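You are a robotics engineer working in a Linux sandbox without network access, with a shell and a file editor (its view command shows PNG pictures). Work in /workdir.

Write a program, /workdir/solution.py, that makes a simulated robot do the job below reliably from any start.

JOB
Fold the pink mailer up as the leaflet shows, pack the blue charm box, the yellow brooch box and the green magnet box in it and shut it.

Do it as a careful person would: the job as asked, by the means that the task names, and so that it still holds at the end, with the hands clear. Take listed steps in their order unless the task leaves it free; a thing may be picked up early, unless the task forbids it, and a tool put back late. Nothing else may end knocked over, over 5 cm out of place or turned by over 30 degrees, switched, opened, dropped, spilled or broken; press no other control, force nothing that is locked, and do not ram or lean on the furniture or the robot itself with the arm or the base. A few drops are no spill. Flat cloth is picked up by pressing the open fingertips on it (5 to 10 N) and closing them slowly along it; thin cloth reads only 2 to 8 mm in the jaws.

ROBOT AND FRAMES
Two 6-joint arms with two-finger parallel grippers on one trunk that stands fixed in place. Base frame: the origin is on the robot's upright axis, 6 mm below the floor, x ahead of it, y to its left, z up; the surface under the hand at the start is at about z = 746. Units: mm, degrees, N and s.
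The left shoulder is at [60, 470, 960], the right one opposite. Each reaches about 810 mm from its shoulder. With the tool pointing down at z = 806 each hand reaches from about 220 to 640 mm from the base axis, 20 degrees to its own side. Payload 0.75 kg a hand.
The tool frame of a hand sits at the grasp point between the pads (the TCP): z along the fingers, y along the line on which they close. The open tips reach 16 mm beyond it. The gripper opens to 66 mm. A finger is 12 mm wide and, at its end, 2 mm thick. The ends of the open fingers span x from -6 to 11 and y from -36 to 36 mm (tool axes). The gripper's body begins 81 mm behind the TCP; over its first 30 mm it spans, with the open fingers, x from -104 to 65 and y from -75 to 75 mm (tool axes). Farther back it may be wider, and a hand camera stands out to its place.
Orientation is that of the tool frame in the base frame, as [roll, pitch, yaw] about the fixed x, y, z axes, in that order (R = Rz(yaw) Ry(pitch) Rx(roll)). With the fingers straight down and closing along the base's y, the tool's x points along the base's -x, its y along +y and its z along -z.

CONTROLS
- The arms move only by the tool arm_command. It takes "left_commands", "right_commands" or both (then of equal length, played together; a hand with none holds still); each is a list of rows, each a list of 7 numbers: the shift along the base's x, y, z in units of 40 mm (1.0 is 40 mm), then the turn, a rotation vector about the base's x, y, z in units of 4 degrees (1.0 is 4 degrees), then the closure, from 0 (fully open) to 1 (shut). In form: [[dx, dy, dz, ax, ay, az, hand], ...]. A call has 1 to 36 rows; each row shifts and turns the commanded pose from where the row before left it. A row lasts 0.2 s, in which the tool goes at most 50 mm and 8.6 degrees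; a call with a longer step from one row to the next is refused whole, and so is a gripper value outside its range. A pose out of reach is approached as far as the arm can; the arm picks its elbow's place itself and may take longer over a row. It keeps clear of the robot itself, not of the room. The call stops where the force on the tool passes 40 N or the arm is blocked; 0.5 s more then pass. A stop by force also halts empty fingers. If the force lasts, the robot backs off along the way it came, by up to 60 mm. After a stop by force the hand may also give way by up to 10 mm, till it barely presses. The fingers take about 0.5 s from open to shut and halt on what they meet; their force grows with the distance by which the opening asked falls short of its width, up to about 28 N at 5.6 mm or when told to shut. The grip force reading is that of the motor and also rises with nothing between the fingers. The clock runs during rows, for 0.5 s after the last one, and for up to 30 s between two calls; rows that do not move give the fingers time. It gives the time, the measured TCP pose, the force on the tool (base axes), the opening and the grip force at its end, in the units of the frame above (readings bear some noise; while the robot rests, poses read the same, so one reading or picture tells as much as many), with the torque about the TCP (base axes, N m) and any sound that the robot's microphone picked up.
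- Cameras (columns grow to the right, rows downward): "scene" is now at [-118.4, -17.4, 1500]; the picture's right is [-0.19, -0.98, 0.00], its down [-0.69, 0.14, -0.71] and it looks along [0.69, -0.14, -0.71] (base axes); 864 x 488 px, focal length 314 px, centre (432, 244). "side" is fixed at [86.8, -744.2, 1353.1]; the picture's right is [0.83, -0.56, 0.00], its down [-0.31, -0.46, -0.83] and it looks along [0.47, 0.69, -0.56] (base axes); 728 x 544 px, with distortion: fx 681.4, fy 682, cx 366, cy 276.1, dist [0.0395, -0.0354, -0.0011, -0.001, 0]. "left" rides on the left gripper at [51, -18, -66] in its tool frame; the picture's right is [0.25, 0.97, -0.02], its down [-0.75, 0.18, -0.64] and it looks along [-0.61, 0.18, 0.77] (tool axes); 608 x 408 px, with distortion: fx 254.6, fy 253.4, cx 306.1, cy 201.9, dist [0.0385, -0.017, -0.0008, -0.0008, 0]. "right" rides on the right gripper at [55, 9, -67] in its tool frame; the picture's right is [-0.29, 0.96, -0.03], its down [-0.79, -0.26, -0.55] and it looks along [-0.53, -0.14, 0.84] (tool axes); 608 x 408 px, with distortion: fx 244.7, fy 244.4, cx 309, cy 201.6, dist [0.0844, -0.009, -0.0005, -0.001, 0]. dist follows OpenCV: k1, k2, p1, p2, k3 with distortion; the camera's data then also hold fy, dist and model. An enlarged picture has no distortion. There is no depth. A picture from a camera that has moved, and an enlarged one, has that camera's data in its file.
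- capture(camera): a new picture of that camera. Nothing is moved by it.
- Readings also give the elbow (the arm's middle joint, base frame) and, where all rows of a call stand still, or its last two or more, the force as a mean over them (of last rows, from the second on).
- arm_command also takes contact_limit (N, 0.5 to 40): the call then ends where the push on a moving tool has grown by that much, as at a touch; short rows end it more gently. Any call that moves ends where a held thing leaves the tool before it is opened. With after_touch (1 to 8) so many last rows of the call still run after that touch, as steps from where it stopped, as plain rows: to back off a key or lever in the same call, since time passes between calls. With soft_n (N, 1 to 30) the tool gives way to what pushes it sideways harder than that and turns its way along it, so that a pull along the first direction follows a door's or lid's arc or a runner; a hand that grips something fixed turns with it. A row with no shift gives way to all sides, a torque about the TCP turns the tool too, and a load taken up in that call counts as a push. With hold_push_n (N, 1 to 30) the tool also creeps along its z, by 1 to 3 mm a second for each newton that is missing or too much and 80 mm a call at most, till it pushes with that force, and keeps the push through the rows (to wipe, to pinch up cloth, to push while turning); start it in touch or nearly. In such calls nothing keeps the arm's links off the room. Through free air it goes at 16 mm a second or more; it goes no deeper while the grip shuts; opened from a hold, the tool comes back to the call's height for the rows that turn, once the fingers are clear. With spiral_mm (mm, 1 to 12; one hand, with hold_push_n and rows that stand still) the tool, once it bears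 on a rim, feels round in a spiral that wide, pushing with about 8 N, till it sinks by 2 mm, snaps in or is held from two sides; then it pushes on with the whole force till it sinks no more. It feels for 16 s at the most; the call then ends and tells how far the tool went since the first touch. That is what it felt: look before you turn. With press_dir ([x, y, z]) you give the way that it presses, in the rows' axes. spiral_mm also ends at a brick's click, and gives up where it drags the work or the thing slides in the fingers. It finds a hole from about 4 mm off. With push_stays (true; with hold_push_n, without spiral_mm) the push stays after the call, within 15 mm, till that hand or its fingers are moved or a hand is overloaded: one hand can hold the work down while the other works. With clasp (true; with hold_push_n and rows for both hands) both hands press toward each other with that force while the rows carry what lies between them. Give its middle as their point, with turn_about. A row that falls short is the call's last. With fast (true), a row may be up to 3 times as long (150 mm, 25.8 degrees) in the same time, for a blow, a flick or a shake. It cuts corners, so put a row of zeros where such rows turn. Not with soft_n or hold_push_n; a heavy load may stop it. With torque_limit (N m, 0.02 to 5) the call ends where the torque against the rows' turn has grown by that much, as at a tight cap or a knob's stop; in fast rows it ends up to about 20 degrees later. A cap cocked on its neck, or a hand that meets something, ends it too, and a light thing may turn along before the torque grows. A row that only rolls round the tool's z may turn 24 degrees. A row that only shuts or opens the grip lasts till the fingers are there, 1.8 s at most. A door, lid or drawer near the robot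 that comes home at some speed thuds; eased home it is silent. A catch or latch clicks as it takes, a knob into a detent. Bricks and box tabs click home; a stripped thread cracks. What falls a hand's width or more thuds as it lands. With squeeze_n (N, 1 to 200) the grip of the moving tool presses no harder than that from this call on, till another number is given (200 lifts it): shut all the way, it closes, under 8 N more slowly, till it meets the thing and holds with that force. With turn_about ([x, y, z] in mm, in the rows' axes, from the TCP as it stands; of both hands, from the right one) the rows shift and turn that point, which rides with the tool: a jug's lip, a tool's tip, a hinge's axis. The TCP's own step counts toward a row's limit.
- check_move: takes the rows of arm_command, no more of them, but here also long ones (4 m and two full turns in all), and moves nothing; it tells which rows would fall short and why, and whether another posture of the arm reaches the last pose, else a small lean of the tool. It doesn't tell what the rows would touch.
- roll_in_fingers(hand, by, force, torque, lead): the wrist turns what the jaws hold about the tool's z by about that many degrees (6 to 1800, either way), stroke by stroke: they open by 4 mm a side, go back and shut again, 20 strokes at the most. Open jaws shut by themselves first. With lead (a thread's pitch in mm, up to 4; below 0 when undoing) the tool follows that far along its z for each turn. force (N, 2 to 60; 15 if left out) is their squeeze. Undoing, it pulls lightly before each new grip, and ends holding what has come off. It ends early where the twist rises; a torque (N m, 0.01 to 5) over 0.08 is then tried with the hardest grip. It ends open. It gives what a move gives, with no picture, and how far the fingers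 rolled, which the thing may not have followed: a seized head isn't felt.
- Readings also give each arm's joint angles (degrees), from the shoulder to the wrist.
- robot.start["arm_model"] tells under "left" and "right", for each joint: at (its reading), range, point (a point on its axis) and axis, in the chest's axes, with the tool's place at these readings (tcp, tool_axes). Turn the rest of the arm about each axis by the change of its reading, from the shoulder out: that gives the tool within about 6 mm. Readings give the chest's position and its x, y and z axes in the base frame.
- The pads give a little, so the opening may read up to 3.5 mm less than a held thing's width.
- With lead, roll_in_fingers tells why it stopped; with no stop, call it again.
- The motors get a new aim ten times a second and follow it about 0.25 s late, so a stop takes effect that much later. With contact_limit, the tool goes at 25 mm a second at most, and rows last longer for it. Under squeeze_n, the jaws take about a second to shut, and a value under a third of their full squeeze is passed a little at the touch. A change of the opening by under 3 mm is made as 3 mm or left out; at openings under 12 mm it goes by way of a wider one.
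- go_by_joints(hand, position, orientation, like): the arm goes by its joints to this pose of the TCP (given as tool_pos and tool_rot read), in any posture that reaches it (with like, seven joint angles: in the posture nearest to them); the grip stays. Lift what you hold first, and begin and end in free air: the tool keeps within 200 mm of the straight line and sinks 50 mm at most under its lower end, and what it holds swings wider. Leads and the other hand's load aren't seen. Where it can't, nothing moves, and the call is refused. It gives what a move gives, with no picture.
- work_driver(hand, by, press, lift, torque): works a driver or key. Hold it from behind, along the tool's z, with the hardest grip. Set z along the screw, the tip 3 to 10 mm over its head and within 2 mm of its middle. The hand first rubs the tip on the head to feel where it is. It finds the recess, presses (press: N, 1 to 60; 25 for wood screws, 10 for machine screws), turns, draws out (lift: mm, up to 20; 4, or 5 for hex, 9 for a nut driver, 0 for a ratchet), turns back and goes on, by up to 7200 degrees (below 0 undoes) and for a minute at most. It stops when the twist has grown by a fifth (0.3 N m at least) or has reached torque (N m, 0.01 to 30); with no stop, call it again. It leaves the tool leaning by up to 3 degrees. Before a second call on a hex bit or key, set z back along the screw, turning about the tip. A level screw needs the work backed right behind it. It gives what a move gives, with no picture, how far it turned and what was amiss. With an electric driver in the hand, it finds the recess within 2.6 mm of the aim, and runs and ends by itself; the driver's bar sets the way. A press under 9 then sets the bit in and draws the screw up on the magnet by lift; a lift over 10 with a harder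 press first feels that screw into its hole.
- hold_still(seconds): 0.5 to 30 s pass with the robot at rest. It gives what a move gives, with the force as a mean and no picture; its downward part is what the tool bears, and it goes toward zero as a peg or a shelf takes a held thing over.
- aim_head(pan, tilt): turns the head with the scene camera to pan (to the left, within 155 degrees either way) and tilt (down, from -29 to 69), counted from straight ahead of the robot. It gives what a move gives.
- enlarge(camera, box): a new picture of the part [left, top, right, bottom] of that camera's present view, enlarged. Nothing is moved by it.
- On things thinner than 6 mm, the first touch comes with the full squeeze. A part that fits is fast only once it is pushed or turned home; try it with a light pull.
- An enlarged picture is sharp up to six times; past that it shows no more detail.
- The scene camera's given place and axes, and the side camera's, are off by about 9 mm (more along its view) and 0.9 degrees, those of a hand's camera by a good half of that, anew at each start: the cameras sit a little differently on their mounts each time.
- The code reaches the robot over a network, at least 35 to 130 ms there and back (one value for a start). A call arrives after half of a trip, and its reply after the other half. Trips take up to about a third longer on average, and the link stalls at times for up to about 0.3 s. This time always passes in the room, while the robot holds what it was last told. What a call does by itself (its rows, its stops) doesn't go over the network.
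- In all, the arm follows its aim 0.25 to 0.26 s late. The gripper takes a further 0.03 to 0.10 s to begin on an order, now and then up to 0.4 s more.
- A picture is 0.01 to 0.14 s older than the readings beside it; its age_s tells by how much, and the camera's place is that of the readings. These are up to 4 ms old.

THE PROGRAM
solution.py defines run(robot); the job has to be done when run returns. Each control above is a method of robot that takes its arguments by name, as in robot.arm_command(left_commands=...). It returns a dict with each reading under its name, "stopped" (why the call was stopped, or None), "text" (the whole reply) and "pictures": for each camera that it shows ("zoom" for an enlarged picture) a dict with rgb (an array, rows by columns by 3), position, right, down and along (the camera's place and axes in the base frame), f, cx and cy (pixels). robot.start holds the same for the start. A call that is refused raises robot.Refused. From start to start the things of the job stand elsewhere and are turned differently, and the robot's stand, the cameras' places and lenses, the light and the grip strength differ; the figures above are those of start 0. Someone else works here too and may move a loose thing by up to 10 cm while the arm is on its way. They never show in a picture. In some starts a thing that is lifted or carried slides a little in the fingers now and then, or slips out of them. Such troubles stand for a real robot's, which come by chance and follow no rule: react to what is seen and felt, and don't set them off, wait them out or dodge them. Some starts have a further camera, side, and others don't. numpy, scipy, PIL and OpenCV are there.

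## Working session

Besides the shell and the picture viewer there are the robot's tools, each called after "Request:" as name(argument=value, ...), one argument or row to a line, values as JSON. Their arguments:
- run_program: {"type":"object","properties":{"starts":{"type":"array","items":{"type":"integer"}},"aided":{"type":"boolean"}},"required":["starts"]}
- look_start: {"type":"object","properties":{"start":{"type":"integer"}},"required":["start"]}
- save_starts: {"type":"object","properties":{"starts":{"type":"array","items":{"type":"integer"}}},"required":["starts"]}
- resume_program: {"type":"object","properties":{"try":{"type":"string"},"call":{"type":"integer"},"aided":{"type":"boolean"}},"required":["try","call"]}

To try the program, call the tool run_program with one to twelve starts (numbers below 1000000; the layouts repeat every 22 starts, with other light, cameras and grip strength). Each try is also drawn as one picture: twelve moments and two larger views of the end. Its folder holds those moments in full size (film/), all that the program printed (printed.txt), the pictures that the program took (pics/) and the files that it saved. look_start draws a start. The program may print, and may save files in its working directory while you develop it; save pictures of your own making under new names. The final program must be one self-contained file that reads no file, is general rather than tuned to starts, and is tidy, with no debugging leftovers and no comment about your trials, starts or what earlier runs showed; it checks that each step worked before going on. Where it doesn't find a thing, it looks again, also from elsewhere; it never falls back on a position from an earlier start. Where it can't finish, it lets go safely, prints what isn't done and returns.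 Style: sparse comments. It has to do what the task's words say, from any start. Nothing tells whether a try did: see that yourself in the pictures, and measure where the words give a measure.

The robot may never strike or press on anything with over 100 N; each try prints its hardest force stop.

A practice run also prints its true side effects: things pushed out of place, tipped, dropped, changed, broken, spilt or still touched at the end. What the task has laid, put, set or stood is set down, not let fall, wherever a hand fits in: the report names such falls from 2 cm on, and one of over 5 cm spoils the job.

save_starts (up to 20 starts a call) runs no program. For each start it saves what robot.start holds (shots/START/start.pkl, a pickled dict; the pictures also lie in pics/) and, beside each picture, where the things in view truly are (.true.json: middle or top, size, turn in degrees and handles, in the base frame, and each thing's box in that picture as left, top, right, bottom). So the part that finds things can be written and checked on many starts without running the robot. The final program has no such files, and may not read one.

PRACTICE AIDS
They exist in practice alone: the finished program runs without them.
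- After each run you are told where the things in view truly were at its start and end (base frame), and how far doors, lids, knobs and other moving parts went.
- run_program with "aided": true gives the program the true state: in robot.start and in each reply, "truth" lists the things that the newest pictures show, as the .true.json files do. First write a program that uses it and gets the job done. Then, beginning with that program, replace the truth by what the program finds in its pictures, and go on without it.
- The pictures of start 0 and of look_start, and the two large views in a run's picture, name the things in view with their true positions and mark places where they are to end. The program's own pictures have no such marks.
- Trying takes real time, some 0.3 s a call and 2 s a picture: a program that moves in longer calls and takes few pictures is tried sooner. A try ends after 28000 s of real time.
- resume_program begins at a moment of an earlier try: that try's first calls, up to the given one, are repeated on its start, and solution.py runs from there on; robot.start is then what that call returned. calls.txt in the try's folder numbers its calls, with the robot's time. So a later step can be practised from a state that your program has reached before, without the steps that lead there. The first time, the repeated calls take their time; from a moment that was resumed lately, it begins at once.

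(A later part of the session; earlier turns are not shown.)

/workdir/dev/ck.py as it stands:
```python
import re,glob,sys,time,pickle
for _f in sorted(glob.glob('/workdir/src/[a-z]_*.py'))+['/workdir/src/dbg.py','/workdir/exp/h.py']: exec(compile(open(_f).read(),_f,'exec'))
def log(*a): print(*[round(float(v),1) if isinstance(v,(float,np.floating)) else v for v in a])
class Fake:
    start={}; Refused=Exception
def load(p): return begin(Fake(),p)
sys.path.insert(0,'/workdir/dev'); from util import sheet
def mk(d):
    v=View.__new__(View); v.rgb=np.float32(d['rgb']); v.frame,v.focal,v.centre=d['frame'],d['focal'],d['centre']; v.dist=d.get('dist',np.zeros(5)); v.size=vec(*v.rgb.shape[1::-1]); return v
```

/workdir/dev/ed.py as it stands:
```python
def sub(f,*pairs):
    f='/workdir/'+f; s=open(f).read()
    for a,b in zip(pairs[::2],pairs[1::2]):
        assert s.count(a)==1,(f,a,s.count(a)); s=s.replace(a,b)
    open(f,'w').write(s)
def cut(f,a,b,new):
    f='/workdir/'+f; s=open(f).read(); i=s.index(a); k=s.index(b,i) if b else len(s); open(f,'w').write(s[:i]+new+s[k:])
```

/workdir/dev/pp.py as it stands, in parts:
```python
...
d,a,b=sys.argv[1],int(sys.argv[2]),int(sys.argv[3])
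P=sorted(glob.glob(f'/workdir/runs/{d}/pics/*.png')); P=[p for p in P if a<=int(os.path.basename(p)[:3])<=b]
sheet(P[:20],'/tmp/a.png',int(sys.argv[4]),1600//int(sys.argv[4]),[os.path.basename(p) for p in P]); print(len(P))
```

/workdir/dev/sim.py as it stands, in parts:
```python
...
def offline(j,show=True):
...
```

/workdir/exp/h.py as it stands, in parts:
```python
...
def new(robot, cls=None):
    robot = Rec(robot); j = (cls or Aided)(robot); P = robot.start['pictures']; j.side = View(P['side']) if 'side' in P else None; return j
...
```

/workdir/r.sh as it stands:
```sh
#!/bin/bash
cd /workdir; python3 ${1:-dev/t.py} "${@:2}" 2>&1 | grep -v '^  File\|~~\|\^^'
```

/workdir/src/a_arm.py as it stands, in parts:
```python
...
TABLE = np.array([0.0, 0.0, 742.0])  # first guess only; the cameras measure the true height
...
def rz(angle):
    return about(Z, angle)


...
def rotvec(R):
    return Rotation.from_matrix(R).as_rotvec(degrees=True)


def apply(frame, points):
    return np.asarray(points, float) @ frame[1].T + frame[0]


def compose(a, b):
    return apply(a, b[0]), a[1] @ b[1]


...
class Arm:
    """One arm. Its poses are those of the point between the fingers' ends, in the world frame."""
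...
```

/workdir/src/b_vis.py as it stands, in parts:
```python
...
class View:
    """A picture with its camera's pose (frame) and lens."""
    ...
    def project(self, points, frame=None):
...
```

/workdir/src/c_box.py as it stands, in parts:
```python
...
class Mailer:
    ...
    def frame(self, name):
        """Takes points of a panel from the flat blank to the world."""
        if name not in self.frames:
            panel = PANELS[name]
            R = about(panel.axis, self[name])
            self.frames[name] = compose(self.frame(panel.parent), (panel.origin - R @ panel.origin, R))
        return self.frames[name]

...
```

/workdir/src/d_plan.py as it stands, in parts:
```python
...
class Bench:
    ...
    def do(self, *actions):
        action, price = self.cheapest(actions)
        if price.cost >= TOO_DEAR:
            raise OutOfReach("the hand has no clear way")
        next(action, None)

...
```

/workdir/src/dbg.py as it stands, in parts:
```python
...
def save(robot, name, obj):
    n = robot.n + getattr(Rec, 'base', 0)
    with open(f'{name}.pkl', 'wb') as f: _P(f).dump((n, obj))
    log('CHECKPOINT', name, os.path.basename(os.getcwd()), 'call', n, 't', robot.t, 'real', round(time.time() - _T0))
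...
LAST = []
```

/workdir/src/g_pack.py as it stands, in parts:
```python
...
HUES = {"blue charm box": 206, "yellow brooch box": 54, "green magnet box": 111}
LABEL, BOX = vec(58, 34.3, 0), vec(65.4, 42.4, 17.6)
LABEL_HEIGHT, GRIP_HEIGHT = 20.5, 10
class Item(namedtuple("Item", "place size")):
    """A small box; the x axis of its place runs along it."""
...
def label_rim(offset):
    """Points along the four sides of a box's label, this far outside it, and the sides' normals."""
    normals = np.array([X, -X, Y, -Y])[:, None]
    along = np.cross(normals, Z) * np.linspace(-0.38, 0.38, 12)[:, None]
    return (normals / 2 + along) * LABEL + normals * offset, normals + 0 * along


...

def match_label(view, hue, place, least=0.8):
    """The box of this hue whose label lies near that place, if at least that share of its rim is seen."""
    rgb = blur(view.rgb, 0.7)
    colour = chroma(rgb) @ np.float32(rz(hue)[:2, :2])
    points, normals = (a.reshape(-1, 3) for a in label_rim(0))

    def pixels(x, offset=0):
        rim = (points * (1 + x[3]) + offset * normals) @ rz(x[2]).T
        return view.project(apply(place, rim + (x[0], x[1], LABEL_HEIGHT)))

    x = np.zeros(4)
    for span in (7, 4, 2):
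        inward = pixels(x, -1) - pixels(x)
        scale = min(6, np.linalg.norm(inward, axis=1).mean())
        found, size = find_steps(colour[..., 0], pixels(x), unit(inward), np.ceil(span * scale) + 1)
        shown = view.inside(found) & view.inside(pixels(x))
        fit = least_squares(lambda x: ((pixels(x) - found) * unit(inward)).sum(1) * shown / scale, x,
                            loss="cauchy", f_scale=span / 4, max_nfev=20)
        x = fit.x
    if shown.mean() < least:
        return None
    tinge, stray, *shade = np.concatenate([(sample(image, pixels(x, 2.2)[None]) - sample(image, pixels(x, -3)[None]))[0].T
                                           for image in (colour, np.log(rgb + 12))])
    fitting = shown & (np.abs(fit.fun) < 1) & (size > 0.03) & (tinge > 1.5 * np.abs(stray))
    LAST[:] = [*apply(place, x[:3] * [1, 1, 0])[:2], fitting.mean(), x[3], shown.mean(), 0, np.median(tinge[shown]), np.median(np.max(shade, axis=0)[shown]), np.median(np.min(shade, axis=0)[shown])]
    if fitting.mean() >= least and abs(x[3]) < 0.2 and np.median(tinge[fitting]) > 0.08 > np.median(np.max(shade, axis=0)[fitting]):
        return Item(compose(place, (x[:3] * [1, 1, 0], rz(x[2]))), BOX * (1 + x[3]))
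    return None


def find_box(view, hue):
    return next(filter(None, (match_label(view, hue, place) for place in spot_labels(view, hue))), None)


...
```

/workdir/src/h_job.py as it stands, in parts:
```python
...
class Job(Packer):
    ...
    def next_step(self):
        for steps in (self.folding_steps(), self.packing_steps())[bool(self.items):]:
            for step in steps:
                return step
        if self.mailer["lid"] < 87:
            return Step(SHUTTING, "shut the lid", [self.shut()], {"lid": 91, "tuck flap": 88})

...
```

```bash
cd /workdir && cat > dev/t.py <<'P'
import pickle,numpy as np
np.set_printoptions(precision=2,suppress=True,linewidth=200)
R=pickle.load(open('/tmp/lab.pkl','rb'))
A=np.array([r[1:] for r in R],float)
true=A[:,2]<6
print(len(A),true.sum(),'accepted true',(true&(A[:,-1]>0)).sum(),'accepted false',(~true&(A[:,-1]>0)).sum())
for k in range(3):
    B=A[true&(A[:,0]==k)]; print(k,len(B)); print(np.percentile(B[:,3:-1],[0,5,50,95,100],axis=0))
for r,a,t in zip(R,A,true):
    if (t and not a[-1]) or (not t and a[3]>0.55): print(r[0],a)
P
./r.sh; for s in 81 83 86; do grep -n -B3 -m1 'has moved' runs/090_start$s/log.txt | cut -c1-150; done; ls runs/090_start81/pics | tail -5
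```

```text
1218 121 accepted true 114 accepted false 21
0 39
[[ 0.19 -0.04  0.9   0.    0.14 -0.2  -0.57]
 [ 0.83 -0.03  1.    0.    0.24 -0.16 -0.56]
 [ 1.    0.03  1.    0.    0.35 -0.11 -0.52]
 [ 1.    0.1   1.    0.    0.41 -0.06 -0.44]
 [ 1.    0.14  1.    0.    0.41 -0.05 -0.43]]
1 39
[[ 0.35 -0.04  1.    0.    0.34 -0.12 -0.89]
 [ 0.72 -0.03  1.    0.    0.38 -0.12 -0.89]
 [ 1.    0.03  1.    0.    0.59 -0.09 -0.74]
 [ 1.    0.1   1.    0.    0.78 -0.05 -0.59]
 [ 1.    0.1   1.    0.    0.81 -0.03 -0.51]]
2 43
[[ 1.   -0.05  1.    0.    0.16 -0.3  -0.55]
 [ 1.   -0.04  1.    0.    0.19 -0.28 -0.53]
 [ 1.    0.02  1.    0.    0.23 -0.24 -0.48]
 [ 1.    0.1   1.    0.    0.26 -0.19 -0.41]
 [ 1.    0.1   1.    0.    0.28 -0.19 -0.39]]
080_start47/b409 [ 1.    2.   62.55  0.56 -0.03  1.    0.    0.14  0.02 -0.17  0.  ]
080_start47/b429 [ 1.    1.    1.27  0.62  0.05  1.    0.    0.36 -0.06 -0.55  0.  ]
080_start47/b429 [  2.     1.   304.18   0.56  -0.03   1.     0.     0.17   0.01  -0.23   0.  ]
080_start47/b471 [ 1.    0.    0.28  0.73  0.1   1.    0.    0.38 -0.07 -0.6   0.  ]
080_start47/b482 [ 1.    0.    0.27  0.73  0.1   1.    0.    0.38 -0.08 -0.59  0.  ]
080_start47/b493 [ 1.    0.    0.41  0.73  0.09  1.    0.    0.4  -0.07 -0.6   0.  ]
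080_start47/b500 [ 1.    1.    3.43  0.35  0.02  1.    0.    0.34 -0.08 -0.51  0.  ]
080_start50/b449 [  2.     0.   575.64   0.6   -0.04   1.     0.     0.21   0.07  -0.22   0.  ]
080_start50/b486 [  0.     1.   124.32   0.69  -0.24   1.     0.     0.49   0.18  -0.02   0.  ]
080_start51/b465 [  0.     5.   426.24   0.56   0.01   1.     0.     0.25   0.33  -0.02   0.  ]
080_start52/b436 [  0.     2.   334.2    0.56  -0.15   1.     0.     0.26   0.19  -0.01   0.  ]
080_start54/b456 [ 0.    2.   63.19  0.73 -0.18  1.    0.    0.35  0.22 -0.19  0.  ]
080_start54/b544 [ 0.    1.   11.53  0.58 -0.    1.    0.    0.34  0.02 -0.05  0.  ]
089_start57/b473 [ 1.    0.    8.8   1.   -0.03  1.    0.    0.42 -0.11 -0.58  1.  ]
089_start57/b473 [ 2.    0.    7.91  0.79 -0.03  1.    0.    0.18 -0.22 -0.43  0.  ]
089_start57/b474 [ 0.    0.    9.03  1.   -0.04  1.    0.    0.27 -0.15 -0.46  1.  ]
089_start57/b474 [ 1.    0.    7.47  1.   -0.04  1.    0.    0.5  -0.1  -0.62  1.  ]
089_start57/b474 [ 2.    0.    6.54  1.   -0.04  1.    0.    0.19 -0.21 -0.43  1.  ]
089_start57/b492 [ 1.    0.    7.84  1.   -0.03  1.    0.    0.42 -0.12 -0.57  1.  ]
089_start57/b493 [ 0.    0.    9.06  1.   -0.04  1.    0.    0.27 -0.14 -0.46  1.  ]
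089_start57/b493 [ 1.    0.    7.5   1.   -0.04  1.    0.    0.5  -0.09 -0.62  1.  ]
089_start57/b494 [ 0.    2.    9.33  0.98 -0.04  1.    0.    0.12 -0.18 -0.33  1.  ]
089_start57/b494 [ 1.    1.    7.98  1.   -0.04  1.    0.    0.26 -0.12 -0.43  1.  ]
089_start57/b494 [  1.     2.   444.82   0.6   -0.24   1.     0.     0.21   0.14  -0.12   0.  ]
089_start57/b494 [  1.     3.   488.74   0.62  -0.26   1.     0.     0.17   0.09  -0.08   0.  ]
089_start57/b496 [ 0.    0.    9.01  1.   -0.04  1.    0.    0.3  -0.11 -0.47  1.  ]
089_start57/b496 [ 1.    0.    7.39  1.   -0.04  1.    0.    0.56 -0.07 -0.67  1.  ]
089_start57/b497 [ 0.    0.    9.03  1.   -0.04  1.    0.    0.3  -0.11 -0.46  1.  ]
089_start57/b497 [ 1.    0.    7.39  1.   -0.04  1.    0.    0.55 -0.08 -0.66  1.  ]
089_start57/b498 [ 0.    0.    9.01  1.   -0.04  1.    0.    0.29 -0.12 -0.46  1.  ]
089_start57/b498 [ 1.    0.    7.39  1.   -0.04  1.    0.    0.54 -0.08 -0.66  1.  ]
089_start57/b500 [ 0.    0.    8.51  1.   -0.03  1.    0.    0.26 -0.19 -0.47  1.  ]
089_start57/b500 [ 1.    0.    7.15  0.98 -0.03  0.98  0.    0.49 -0.12 -0.65  1.  ]
089_start58/b444 [  0.     5.   204.13   0.6   -0.2    1.     0.     0.2    0.03  -0.24   0.  ]
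089_start58/b504 [ 0.    0.    4.85  0.19  0.14  1.    0.    0.15 -0.18 -0.5   0.  ]
089_start58/b518 [ 0.    2.    4.75  0.21  0.13  1.    0.    0.14 -0.2  -0.48  0.  ]
089_start59/b441 [  0.     1.   268.03   0.67  -0.06   1.     0.     0.19   0.21  -0.03   0.  ]
089_start59/b441 [  0.     3.   203.77   0.56  -0.1    1.     0.     0.18   0.4    0.02   0.  ]
089_start59/b441 [  0.     4.   307.82   0.58  -0.06   1.     0.     0.18   0.02  -0.03   0.  ]
089_start59/b441 [ 1.    0.    6.27  1.    0.04  1.    0.    0.64 -0.09 -0.76  1.  ]
089_start59/b497 [ 0.    0.    6.16  1.    0.02  1.    0.    0.34 -0.06 -0.44  1.  ]
089_start60/b489 [ 1.    5.   53.9   0.56 -0.14  1.    0.    0.11 -0.13 -0.41  0.  ]
089_start60/b509 [  2.     1.   312.22   0.65  -0.07   1.     0.     0.19   0.06  -0.2    0.  ]
089_start61/b427 [ 0.    0.    8.47  1.    0.08  1.    0.    0.34 -0.09 -0.48  1.  ]
089_start61/b427 [ 1.    0.    9.82  1.    0.09  1.    0.    0.62 -0.04 -0.72  1.  ]
089_start63/b471 [  0.     4.   160.72   0.69  -0.13   1.     0.     0.37   0.19  -0.02   0.  ]
089_start67/b585 [  2.     1.   244.     0.56  -0.08   1.     0.     0.19   0.08  -0.13   0.  ]
110-   boxes [-138 -261    7   43] [ 1 51  0 43] [-164 -323    7   43]
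111-  c499 1255s/2094 (406,-153) y-166 lid=-50 tuck=72 Lw=88 Rw=87
112-> hand the blue charm box over
113:TROUBLE the blue charm box has moved
116-   boxes [ -14 -409   14   46] [ 3 52  0 46] [ -22 -476   21   46]
117-  c514 1344s/2294 (403,-155) y-167 lid=-50 tuck=71 Lw=90 Rw=89
118-> hand the blue charm box over
119:TROUBLE the blue charm box has moved
109-   boxes [ -12 -280  -38   46] [  66 -238  -73   46] [ 126 -219  -75   46]
110-  c449 1173s/1970 (387,-92) y180 lid=-42 tuck=53 Lw=88 Rw=89 ag 0.82 0.81
111-> pack the yellow brooch box
112:TROUBLE the yellow brooch box has moved
590_left.png
593_zoom.json
593_zoom.png
594_zoom.json
594_zoom.png
```

```bash
cd /workdir && sed -n 135,330p src/b_vis.py; grep -n 'capture' runs/090_start8[136]/calls.txt | awk -F'[: ]' '{print}' | tail -60 | cut -c1-100 | grep -E ' (4[5-9][0-9]|5[0-2][0-9])' | head -20
```

```text
def spot_blank(view):
    """Rough frame of the flat blank, by matching its shape to the pink on the table."""
    step, corner, reach = 6, vec(-200, -1000), 54
    rgb = view.plan(corner, (220, 300), step, BOARD)
    known = 1 - robot_mask(rgb + 1, 3, 3).astype(np.float32)
    known *= rgb.max(axis=2) > 0
    pink = pinkness(rgb) * known
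    half = np.concatenate(HALF_OUTLINE)
    outline = np.r_[half, half[::-1] * [1, -1]]
    best = (-1, None, None)
    for yaw in range(-180, 180, 4):
        body = np.zeros((2 * reach + 1,) * 2, np.float32)
        cv2.fillPoly(body, [np.int32(np.round(outline @ rz(yaw)[:2, :2].T / step + reach))[:, ::-1].copy()], 1)
        inner, outer = body - cv2.erode(body, np.ones((9, 9))), cv2.dilate(body, np.ones((9, 9))) - body
        seen = [cv2.filter2D(known, -1, k, borderType=cv2.BORDER_CONSTANT) for k in (inner, outer)]
        means = [cv2.filter2D(pink, -1, k, borderType=cv2.BORDER_CONSTANT) / (n + 1) for k, n in zip((inner, outer), seen)]
        score = (means[0] - means[1]) * seen[0] / inner.sum()
        if score.max() > best[0]:
            best = (score.max(), np.unravel_index(score.argmax(), score.shape), yaw)
    if best[0] < 0.06:
        raise Trouble("the flat mailer is not in view")
    return vec(*corner + step * np.array(best[1]), 0), rz(best[2])


def finger_corners(gap, side, length=42):
    """Corners of the end of one finger, from the point between the fingers' ends."""
    return np.array([[x, side * (gap / 2 + y), -back] for back in (0, length) for x, y in (
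        (-5.2 - 0.367 * back, 0.5 + 0.103 * back), (5.2 + 0.2 * back, 0.5 + 0.103 * back),
        (5.2 + 0.2 * back, 2 + 0.438 * back), (-5.2 - 0.367 * back, 2 + 0.438 * back))])


def match_fingers(view, grey, told, gap):
    """The hand camera's pose on the gripper, from the outline of the open fingers."""
    x = np.zeros(6)
    for span in (36, 24, 12, 6, 4, 3):
        points, found, normals = [], [], []
        for side in (1, -1):
            corners = finger_corners(gap, side)
            pixels = view.project(corners, nudged(told, x))
            hull = cv2.convexHull(np.float32(pixels), returnPoints=False)[:, 0]
            for a, b in zip(hull, np.roll(hull, 1)):
                length = np.linalg.norm(pixels[a] - pixels[b])
                if min(a, b) > 3 or length < 6:
                    continue
                t = np.linspace(2.5 / length, 1 - 2.5 / length, max(8, int(length / 5)))[:, None]
                edge = corners[a] + (corners[b] - corners[a]) * t
                normal = unit(pixels[b] - pixels[a])[::-1] * [1, -1]
                normal = np.tile(normal * np.sign(normal @ (pixels.mean(0) - pixels[a])), (len(t), 1))
                at, size = find_steps(grey, view.project(edge, nudged(told, x)), normal, span, True)
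                for store, values in ((points, edge), (found, at), (normals, normal)):
                    store.extend(values[size > 8])

        def misses(x):
            off = view.project(np.array(points), nudged(told, x)) - found
            return np.r_[(off * normals).sum(1), x * vec(1, 1, 1, 12, 12, 12) * span / 24]

        fit = least_squares(misses, x, loss="soft_l1", f_scale=span / 6)
        x = fit.x
    if np.median(np.abs(fit.fun)) > 0.6:
        raise Trouble("the fingers are not where the hand camera should see them")
    return nudged(told, x)


class Head:
    """The scene camera, with its mounting error taken out."""

    def __init__(self, robot):
        self.robot = robot
        self.error = (np.zeros(3), np.eye(3))
        self.wide = View(robot.start["pictures"]["scene"])

    def corrected(self, picture):
        view = View(picture)
        view.frame = compose(view.frame, self.error)
        return view

    def face(self, point):
        d = point - self.wide.frame[0]
        self.robot.aim_head(pan=float(bearing(d[1], d[0])), tilt=float(min(68, bearing(-d[2], np.hypot(*d[:2])))))
        self.wide = self.corrected(self.robot.capture(camera="scene")["pictures"]["scene"])

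    def zoom(self, points):
        return self.corrected(self.robot.enlarge(camera="scene", box=self.wide.box(points))["pictures"]["zoom"])

    def find_blank(self):
        """The frame of the flat blank: x towards its lid, y to its left. Its known size calibrates the camera."""
        blank = spot_blank(self.wide)
        view = self.zoom(apply(blank, [(-150, 160, 0), (-150, -160, 0), (320, 100, 0), (320, -100, 0),
                                       (-80, 255, 0), (80, 255, 0), (-80, -255, 0), (80, -255, 0)]))
        camera, _ = match_outline(view, compose(invert(blank), view.frame), (30, 20, 12, 8, 5, 4))
        p, R = compose(view.frame, invert(camera))
        blank = (p * [1, 1, 0], rz(bearing(R[1, 0], R[0, 0])))
        change = compose(invert(view.frame), compose(blank, camera))
        self.error = compose(self.error, change)
        self.wide.frame = compose(self.wide.frame, change)
        return blank


def hand_view(arm):
    view = View(arm.robot.capture(camera=arm.name)["pictures"][arm.name])
    view.frame = compose(arm.pose, arm.mount)
    return view


def hand_zoom(arm, points):
    """An enlarged view of these points from a calibrated hand's camera."""
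    arm.wide.frame = compose(arm.pose, arm.mount)
    view = View(arm.robot.enlarge(camera=arm.name, box=arm.wide.box(points))["pictures"]["zoom"])
    view.frame = arm.wide.frame
    return view


def survey_poses(arm, blank):
    """Poses in reach, in varied postures, from which the hand camera sees the blank."""
    rng = np.random.default_rng(0)
    options = []
    for _ in range(4000):
        R = turn(vec(*rng.uniform(-45, 45, 2), 0)) @ rz(rng.uniform(-180, 180)) @ DOWN
        sight = R @ unit(vec(-0.25, 0, 1))
        distance = rng.uniform(130, 380)
        p = apply(blank, vec(30, -20 * arm.side, 0)) - sight * distance
        q = arm.inverse(p, R)
        if (sight[2] < -0.5 and R[2, 2] < -0.6 and p[2] > 110 and 270 < p[0] < 520 and joint_margin(q) > 6
                and q[4] > 25 and abs(q[5]) < 130 and deck_room(arm, arm_balls(arm, q, OPEN)[0]).min() > 60):
            options.append((distance, q))
    options = [q for _, q in sorted(options, key=lambda o: o[0])[:max(40, len(options) // 3)]]
    chosen = options[:1]
    while 0 < len(chosen) < 9:
        chosen.append(max(options, key=lambda q: np.linalg.norm((q - chosen) * [1, 1, 1, 1, 1, 0.4], axis=1).min()))
    route = [arm.goal]
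    while chosen:
        route.append(chosen.pop(int(np.abs(chosen - route[-1]).max(axis=1).argmin())))
    return route[1:]


def survey(arm, blank):
    shots = []
    for q in survey_poses(arm, blank):
        arm.swing(*arm.forward(q), OPEN, q)
        view = View(arm.robot.capture(camera=arm.name)["pictures"][arm.name])
        shots.append((view, arm.joints, compose(invert(compose(arm.reading, (TIP, np.eye(3)))), view.told)))
    return shots


def calibrate_arm(arm, blank, shots):
    """Finds the joints' zero errors and the arm's place from hand-camera views of the blank."""
    if len(shots) < 5:
        raise Trouble(f"the {arm.name} hand cannot look at the blank")
    told = (np.mean([s[2][0] for s in shots], axis=0),
            Rotation.from_matrix([s[2][1] for s in shots]).mean().as_matrix())
    grey = blur(np.mean([s[0].rgb.mean(axis=2) for s in shots], axis=0), 0.5)
    arm.wide, arm.wary = shots[0][0], 0
    arm.mount = mount = match_fingers(arm.wide, grey, told, arm.width)
    spread = vec(20, 20, 20, 1, 1, 3, 2, 2, 2, 8, 5, 5, 0.15, 0.15, 0.15, 0.3, 0.3, 0.3)

    def camera(q):
        return compose(invert(blank), compose(arm.forward(q), arm.mount))

    def misses(x):
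        arm.base, arm.zeros = (x[:3] - turn(x[3:6]) @ TABLE, turn(x[3:6])), x[6:12]
        arm.mount = compose((x[12:15], turn(x[15:])), mount)
        out = [x / spread * 0.5]
        for q, (p, R), weight in seen:
            at = camera(q)
            out.append(weight @ np.r_[at[0] - p, rotvec(at[1] @ R.T)])
        return np.concatenate(out)

    x, matched, seen = np.zeros(18), {}, []
    misses(x)
    for _ in range(3):
        for i, (view, q, _) in enumerate(shots):
            try:
                if i not in matched:
                    frame, weight = match_outline(view, camera(q), (45, 30, 18, 10, 5, 4))
                    cov = np.linalg.inv(weight.T @ weight) / 4 + np.diag([0.3] * 3 + [0.01] * 3)
                    matched[i] = (q, frame, np.linalg.cholesky(np.linalg.inv(cov)).T)
            except Trouble:
                continue
        seen = list(matched.values())
        x = least_squares(misses, x, loss="soft_l1").x
        errors = np.linalg.norm(misses(x)[18:].reshape(-1, 6), axis=1)
        matched = {i: matched[i] for i, error in zip(matched, errors) if error < 4}
        if len(matched) == len(shots):
            break
    log("cal", arm.name, len(matched), errors, x)
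    if len(matched) < 5:
        raise Trouble(f"the {arm.name} hand's views of the blank do not agree")
```

```bash
cd /workdir && python3 - <<'P'
import sys; sys.path.insert(0,'dev')
from ed import *
sub('src/g_pack.py','least=0.8','least=0.7','''    if fitting.mean() >= least and abs(x[3]) < 0.2 and np.median(tinge[fitting]) > 0.08 > np.median(np.max(shade, axis=0)[fitting]):
        return Item(compose(place, (x[:3] * [1, 1, 0], rz(x[2]))), BOX * (1 + x[3]))
    return None
''','''    if fitting.mean() < least or abs(x[3]) > 0.2:
        return None
    if np.median(tinge[fitting]) < 0.08 or np.median(np.max(shade, axis=0)[fitting]) > 0.05:
        return None
    return Item(compose(place, (x[:3] * [1, 1, 0], rz(x[2]))), BOX * (1 + x[3]))
''')
P
sed -n '449,456p' runs/090_start86/calls.txt | cut -c1-120; ls runs/090_start86/pics | grep -E 'right.png|left.png' | tail -22 | tr '\n' ' '; echo; for s in 81 83; do ls runs/090_start$s/pics | grep -E 'left.png' | tail -8 | tr '\n' ' '; echo; done; cat runs/090_start86/pics/$(ls runs/090_start86/pics | grep right.json | tail -1)
```

```text
449 1177.8 s enlarge
450 1183.8 s arm_command
451 1184.0 s capture
452 1185.0 s arm_command
453 1187.0 s arm_command
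454 1191.3 s arm_command
455 1191.4 s enlarge
456 1191.5 s enlarge
016_right.png 018_right.png 021_right.png 023_right.png 027_right.png 030_right.png 032_right.png 051_left.png 053_left.png 056_left.png 058_left.png 061_left.png 063_left.png 066_left.png 068_left.png 071_left.png 507_right.png 514_right.png 521_right.png 528_right.png 535_right.png 543_right.png 
092_left.png 519_left.png 559_left.png 566_left.png 572_left.png 578_left.png 584_left.png 590_left.png 
082_left.png 535_left.png 575_left.png 582_left.png 588_left.png 594_left.png 600_left.png 606_left.png 
{"position": [285.8, 18.6, 857.1], "right": [-0.9875, -0.1518, 0.0436], "down": [-0.0372, 0.4919, 0.8699], "along": [-0.1535, 0.8574, -0.4914], "f": 245.2, "cx": 298.7, "cy": 194.7, "fy": 246.0, "dist": [0.0754, -0.0245, -0.0016, 0.0007, 0], "model": "radial", "age_s": 0.029}
```

```bash
cd /workdir && cat dev/sim.py | head -40; cat > dev/t.py <<'P'
from ck import *
import ck,sim,json
for path,pic in (('090_start86/c449','507_right'),('090_start81/c499','559_left'),('090_start83/c514','575_left')):
    j=load(path); sim.offline(j,False); f='/workdir/runs/'+path.split('/')[0]+'/pics/'+pic
    def hv(arm):
        v=View(json.load(open(f+'.json'))|{'rgb':np.array(Image.open(f+'.png').convert('RGB'))}); v.frame=compose(arm.aim,arm.mount); return v
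    ck.hand_view=hv
    def mv(*a): raise ZeroDivisionError
    Arm.move=mv; j.left.move=j.right.move=mv
    try: j.do(*j.next_step().actions)
    except (ZeroDivisionError,Trouble) as e: print(path,repr(e),np.round(LAST,2).tolist())
P
./r.sh
```

```text
from ck import *
import ck
NAMES=['fing'] * 48 + ['rail'] * 7 + ['motor', 'mount', 'mount', 'cam', 'wrist', 'wrist'] + ['fore'] * 5
def offline(j,show=True):
    def play(arm,steps,speed,free):
        q=steps[:,:6]; sh=j.crowding(arm,q,steps[-1,6],j.surroundings(arm,j.mailer)); t,n=np.unravel_index(sh.argmax(),sh.shape)
        if show: print('  move',arm.name[0],len(q),'->',arm.forward(q[-1])[0].round(),q[-1].round(),'margin',round(joint_margin(q).min()),'short',round(sh.max()),NAMES[n],t,arm_balls(arm,q[t],steps[-1,6])[0][n].round())
        arm.goal=arm.joints=q[-1]; arm.gap=arm.width=steps[-1,6]; arm.push=steps[-1,7:]
    def move(arm,path,speed=60,free=False):
        steps=arm.trace(path,arm.goal)
        if joint_margin(steps[1:,:6]).min()<-1.5: i=joint_margin(steps[:,:6]).argmin(); print('  CANNOT',i,len(steps),steps[i,:6].round(),steps[0,:6].round(),steps[-1,:6].round())
        play(arm,steps,speed,free)
    Arm.play=play; Arm.move=move; Arm.grip=lambda a,g: setattr(a,'gap',g)
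    Fake.hold_still=lambda s,**k: {}
    j.approach=j.travel
if __name__=='__main__':
    ck.CHUNK=99
    for c in sys.argv[1:]:
        j=load(c); offline(j); s=j.next_step(); print(c,s.name,show(j.mailer)); j.do(*s.actions)
   plan r 21@-76 21@-76 21@-76 21@-0 21@-0:56[4/8 fing(419,-166,74)] 26@36 32@48
090_start86/c449 Moved('the yellow brooch box has moved') [257.24, 133.53, 0.0, 0.11, 1.0, 0.0, -0.01, 0.12, 0.1]
   plan l 0@-180 0@-180 0@-180 0@-180 0@-180 0@-180
   seen [ 1.59 -1.08  0.  ] [67.73 43.91 18.23] [67.41 43.7  18.14]
090_start81/c499 ZeroDivisionError() [480.0, 132.28, 1.0, 0.04, 1.0, 0.0, 0.29, -0.06, -0.39]
   plan l 0@-180 0@-180 0@-180 0@-180 0@-180 0@-180
   seen [ 4.19 -2.31  0.  ] [73.71 47.79 19.84] [71.02 46.05 19.11]
090_start83/c514 ZeroDivisionError() [332.11, 245.45, 1.0, 0.13, 1.0, 0.0, 0.39, -0.05, -0.49]
```

```bash
cd /workdir && sed -n '107,135p' runs/090_start86/log.txt | cut -c1-140; cat runs/090_start86/pics/507_right.json; python3 - <<'P'
from PIL import Image
a=[Image.open(f'/workdir/runs/090_start86/pics/{n}_right.png') for n in (507,514)]
im=Image.new('RGB',(1216,408)); [im.paste(b,(608*i,0)) for i,b in enumerate(a)]; im.save('/tmp/a.png')
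P
```

```text
  c444 1169s/1954 (387,-92) y180 lid=-42 tuck=53 Lw=87 Rw=89 ag 0.81 0.80
> look for the boxes
   boxes [ -12 -280  -38   46] [  66 -238  -73   46] [ 126 -219  -75   46]
  c449 1173s/1970 (387,-92) y180 lid=-42 tuck=53 Lw=88 Rw=89 ag 0.82 0.81
> pack the yellow brooch box
TROUBLE the yellow brooch box has moved
  c456 1191s/1985 (387,-92) y-180 lid=-42 tuck=53 Lw=87 Rw=89 ag 0.82 0.88
> pack the yellow brooch box
> pack the yellow brooch box
TROUBLE the yellow brooch box has moved
  c463 1205s/1998 (388,-92) y-180 lid=-42 tuck=53 Lw=86 Rw=89 ag 0.80 0.85
> pack the yellow brooch box
> pack the yellow brooch box
TROUBLE the yellow brooch box has moved
  c470 1218s/2012 (387,-92) y-180 lid=-42 tuck=53 Lw=86 Rw=89 ag 0.82 0.83
> pack the yellow brooch box
> pack the yellow brooch box
TROUBLE the yellow brooch box has moved
  c477 1231s/2026 (388,-92) y-180 lid=-42 tuck=53 Lw=86 Rw=89 ag 0.80 0.88
> pack the yellow brooch box
> pack the yellow brooch box
TROUBLE the yellow brooch box has moved
  c484 1244s/2041 (387,-92) y-180 lid=-42 tuck=53 Lw=86 Rw=89 ag 0.82 0.89
> pack the yellow brooch box
> pack the yellow brooch box
TROUBLE the yellow brooch box has moved
  c491 1258s/2056 (387,-92) y-180 lid=-42 tuck=54 Lw=86 Rw=89 ag 0.82 0.88
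TROUBLE could not pack the yellow brooch box
{"position": [286.0, 19.7, 856.9], "right": [-0.9875, -0.1524, 0.0399], "down": [-0.0403, 0.4893, 0.8712], "along": [-0.1523, 0.8588, -0.4893], "f": 245.2, "cx": 298.7, "cy": 194.7, "fy": 246.0, "dist": [0.0754, -0.0245, -0.0016, 0.0007, 0], "model": "radial", "age_s": 0.031}
```

View /tmp/a.png

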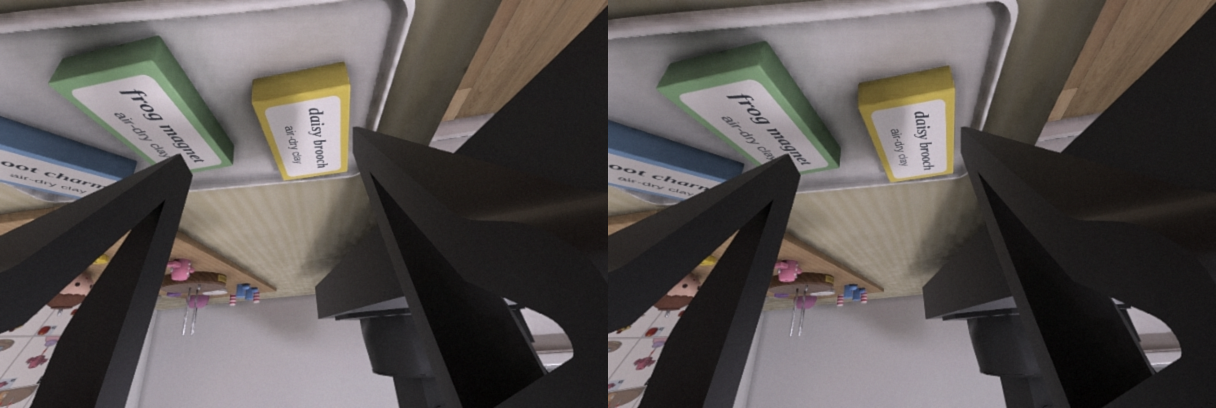

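```bash
cd /workdir && cat > dev/t.py <<'P'
from ck import *
import ck,sim,json
for path,pic in (('090_start86/c449','507_right'),):
    j=load(path); sim.offline(j,False); f='/workdir/runs/'+path.split('/')[0]+'/pics/'+pic
    def hv(arm):
        global v
        v=View(json.load(open(f+'.json'))|{'rgb':np.array(Image.open(f+'.png').convert('RGB'))}); v.frame=compose(arm.aim,arm.mount); print(v.frame[0],v.told[0]-TABLE,rotvec(v.frame[1]@v.told[1].T)); return v
    ck.hand_view=hv
    try: j.do(*j.next_step().actions)
    except (ZeroDivisionError,Trouble) as e: print(path,repr(e),np.round(LAST,2).tolist())
    im=np.uint8(v.rgb).copy()
    for n,it in j.items.items():
        print(n,it.place[0],it.size)
        for p in v.project(apply(it.place,label_rim(0)[0].reshape(-1,3)*it.size[0]/BOX[0]+LABEL_HEIGHT*Z)): cv2.circle(im,np.int32(p),1,(255,0,0),-1)
        f=find_box(v,HUES[n]); print(f and (f.place[0],f.size))
    Image.fromarray(im).resize((912,612)).save('/tmp/a.png')
P
./r.sh; grep -i -E 'yellow|green|blue' runs/090_start86/*.txt | grep -v 'log.txt\|printed' | head -5 | cut -c1-250; ls runs/090_start86 | grep -v pkl | head -30 | tr '\n' ' '
```

```text
   plan r 21@-76 21@-76 21@-76 21@-0 21@-0:56[4/8 fing(419,-166,74)] 26@36 32@48
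[265.61  36.28 115.17] [286.   19.7 114.9] [ 0.3   2.03 -3.3 ]
090_start86/c449 Moved('the yellow brooch box has moved') [257.24, 133.53, 0.0, 0.11, 1.0, 0.0, -0.01, 0.12, 0.1]
green magnet box [321.18 146.21   0.  ] [72.1  46.74 19.4 ]
(array([320.13, 141.66,   0.  ]), array([70.78, 45.89, 19.05]))
blue charm box [399.67 187.86   0.  ] [72.27 46.86 19.45]
None
yellow brooch box [261.33 127.77   0.  ] [72.1  46.74 19.4 ]
(array([241.78, 147.15,   0.  ]), array([71.01, 46.04, 19.11]))
calls.txt film film.png log.txt m006.png m007.png m449.png pics printed.txt solution.py watchdog.txt 
```

View /tmp/a.png

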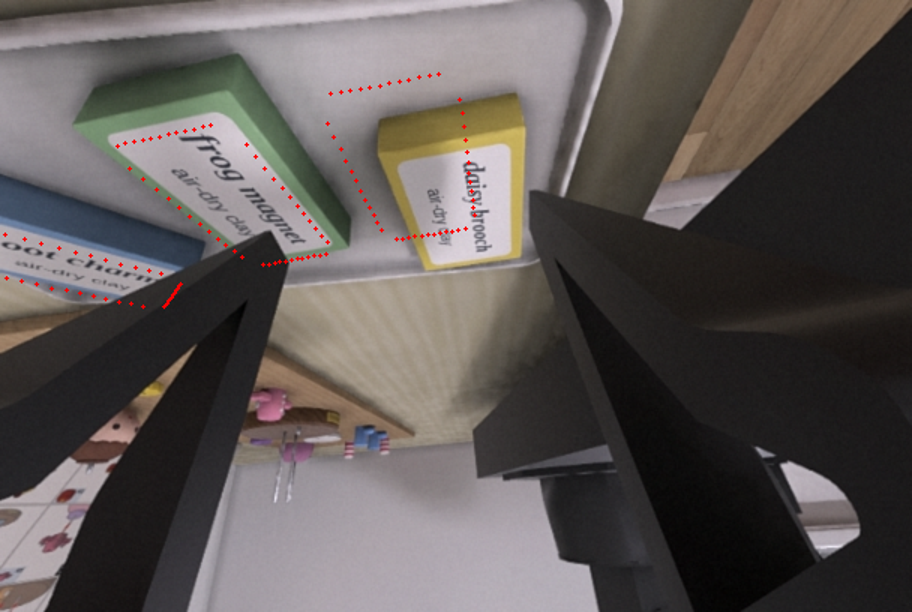

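```bash
cd /workdir && grep -n -A45 'look for the boxes' runs/090_start69/log.txt | cut -c1-130 | grep -v '^[0-9]*-  c'; grep -h 'seen' runs/090_*/log.txt runs/089_*/log.txt | python3 -c "
import sys,re,numpy as np
A=np.array([[float(x) for x in re.findall(r'-?\d+\.?\d*',l)] for l in sys.stdin]); print(np.sort(np.round(100*(A[:,3]/A[:,6]-1),1)))"; grep -h gripped runs/090_*/log.txt | awk '{printf "%s ",$2}'
```

```text
81:> look for the boxes
83:> look for the boxes
84-   boxes [-162 -172   50   46] [ -88 -217   68   46] [ -15 -249   65   46]
86-> hand the yellow brooch box over
87-   seen [ 0.9 -1.3  0. ] [72.6 47.1 19.5] [72.3 46.9 19.5]
88-TROUBLE the mailer has moved
90-> hand the yellow brooch box over
91-> hand the yellow brooch box over
92-   seen [ 2.4 -1.2  0. ] [68.8 44.6 18.5] [72.3 46.9 19.5]
93-   ! 411 ['stopped in row 6 (left hand): the held thing left the tool; the commanded pose is now the measured one']
94-   stop [1.6, -1.6, 0.4] [0.4, 0.7, 0.1]
95-TROUBLE the yellow brooch box is not between the fingers
97-> hand the yellow brooch box over
98-> hand the yellow brooch box over
99-   seen [ 2.2 -1.   0. ] [68.8 44.6 18.5] [72.3 46.9 19.5]
100-   boxes [ -99 -148   64   46] [ -16 -171   83   46] [  89 -157   78   46]
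102-> pack the yellow brooch box
103-   seen [-4.3  4.2  0. ] [76.9 49.8 20.7] [72.3 46.9 19.5]
104-TROUBLE the yellow brooch box cannot be found
106:> look for the boxes
107:> look for the boxes
108-TROUBLE the yellow brooch box cannot be found
110:> look for the boxes
111:> look for the boxes
112-TROUBLE the yellow brooch box cannot be found
114:> look for the boxes
115:> look for the boxes
116-TROUBLE the yellow brooch box cannot be found
118:> look for the boxes
119:> look for the boxes
120-TROUBLE the yellow brooch box cannot be found
122:> look for the boxes
123:> look for the boxes
124-TROUBLE the yellow brooch box cannot be found
126:> look for the boxes
127:> look for the boxes
128-TROUBLE the yellow brooch box cannot be found
130:TROUBLE could not look for the boxes
[-4.8 -4.8 -2.4 -2.2 -2.2 -2.1 -2.1 -2.1 -1.9 -1.8 -1.5 -1.2 -0.8 -0.7
 -0.6 -0.6 -0.3 -0.1 -0.1  0.3  0.3  0.3  0.4  0.5  0.5  0.5  0.5  0.6
  0.6  0.6  0.6  0.8  0.8  0.8  0.8  0.9  0.9  1.   1.1  1.1  1.3  1.4
  1.5  1.5  1.5  1.5  1.7  1.9  2.   2.   2.   2.   2.   2.   2.1  2.1
  2.3  2.3  2.3  2.4  2.4  2.4  2.5  2.6  2.8  3.2  3.2  3.4  3.5  6.4]
-0.31 -0.34 0.87 0.07 -0.36 0.41 -0.03 0.02 0.09 0.13 -0.04 0.1 -0.03 0.06 -0.0 0.27 -0.06 0.01 -0.0 0.08 0.54 -0.02 0.18 -0.55 0.21 -0.32 -0.27 -0.09 -0.41 0.22 -0.29 -0.13 0.29 -0.11 0.5 0.41 0.09 0.06 0.1 0.77 0.21 -0.22 -0.17 -0.19 -0.29 -0.13 0.41 -0.14 -0.05 -0.08 0.0 0.62 0.26 -0.18 0.0 0.54 -0.22 -0.15 0.1 -0.0 1.03 0.22 -0.21 
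```

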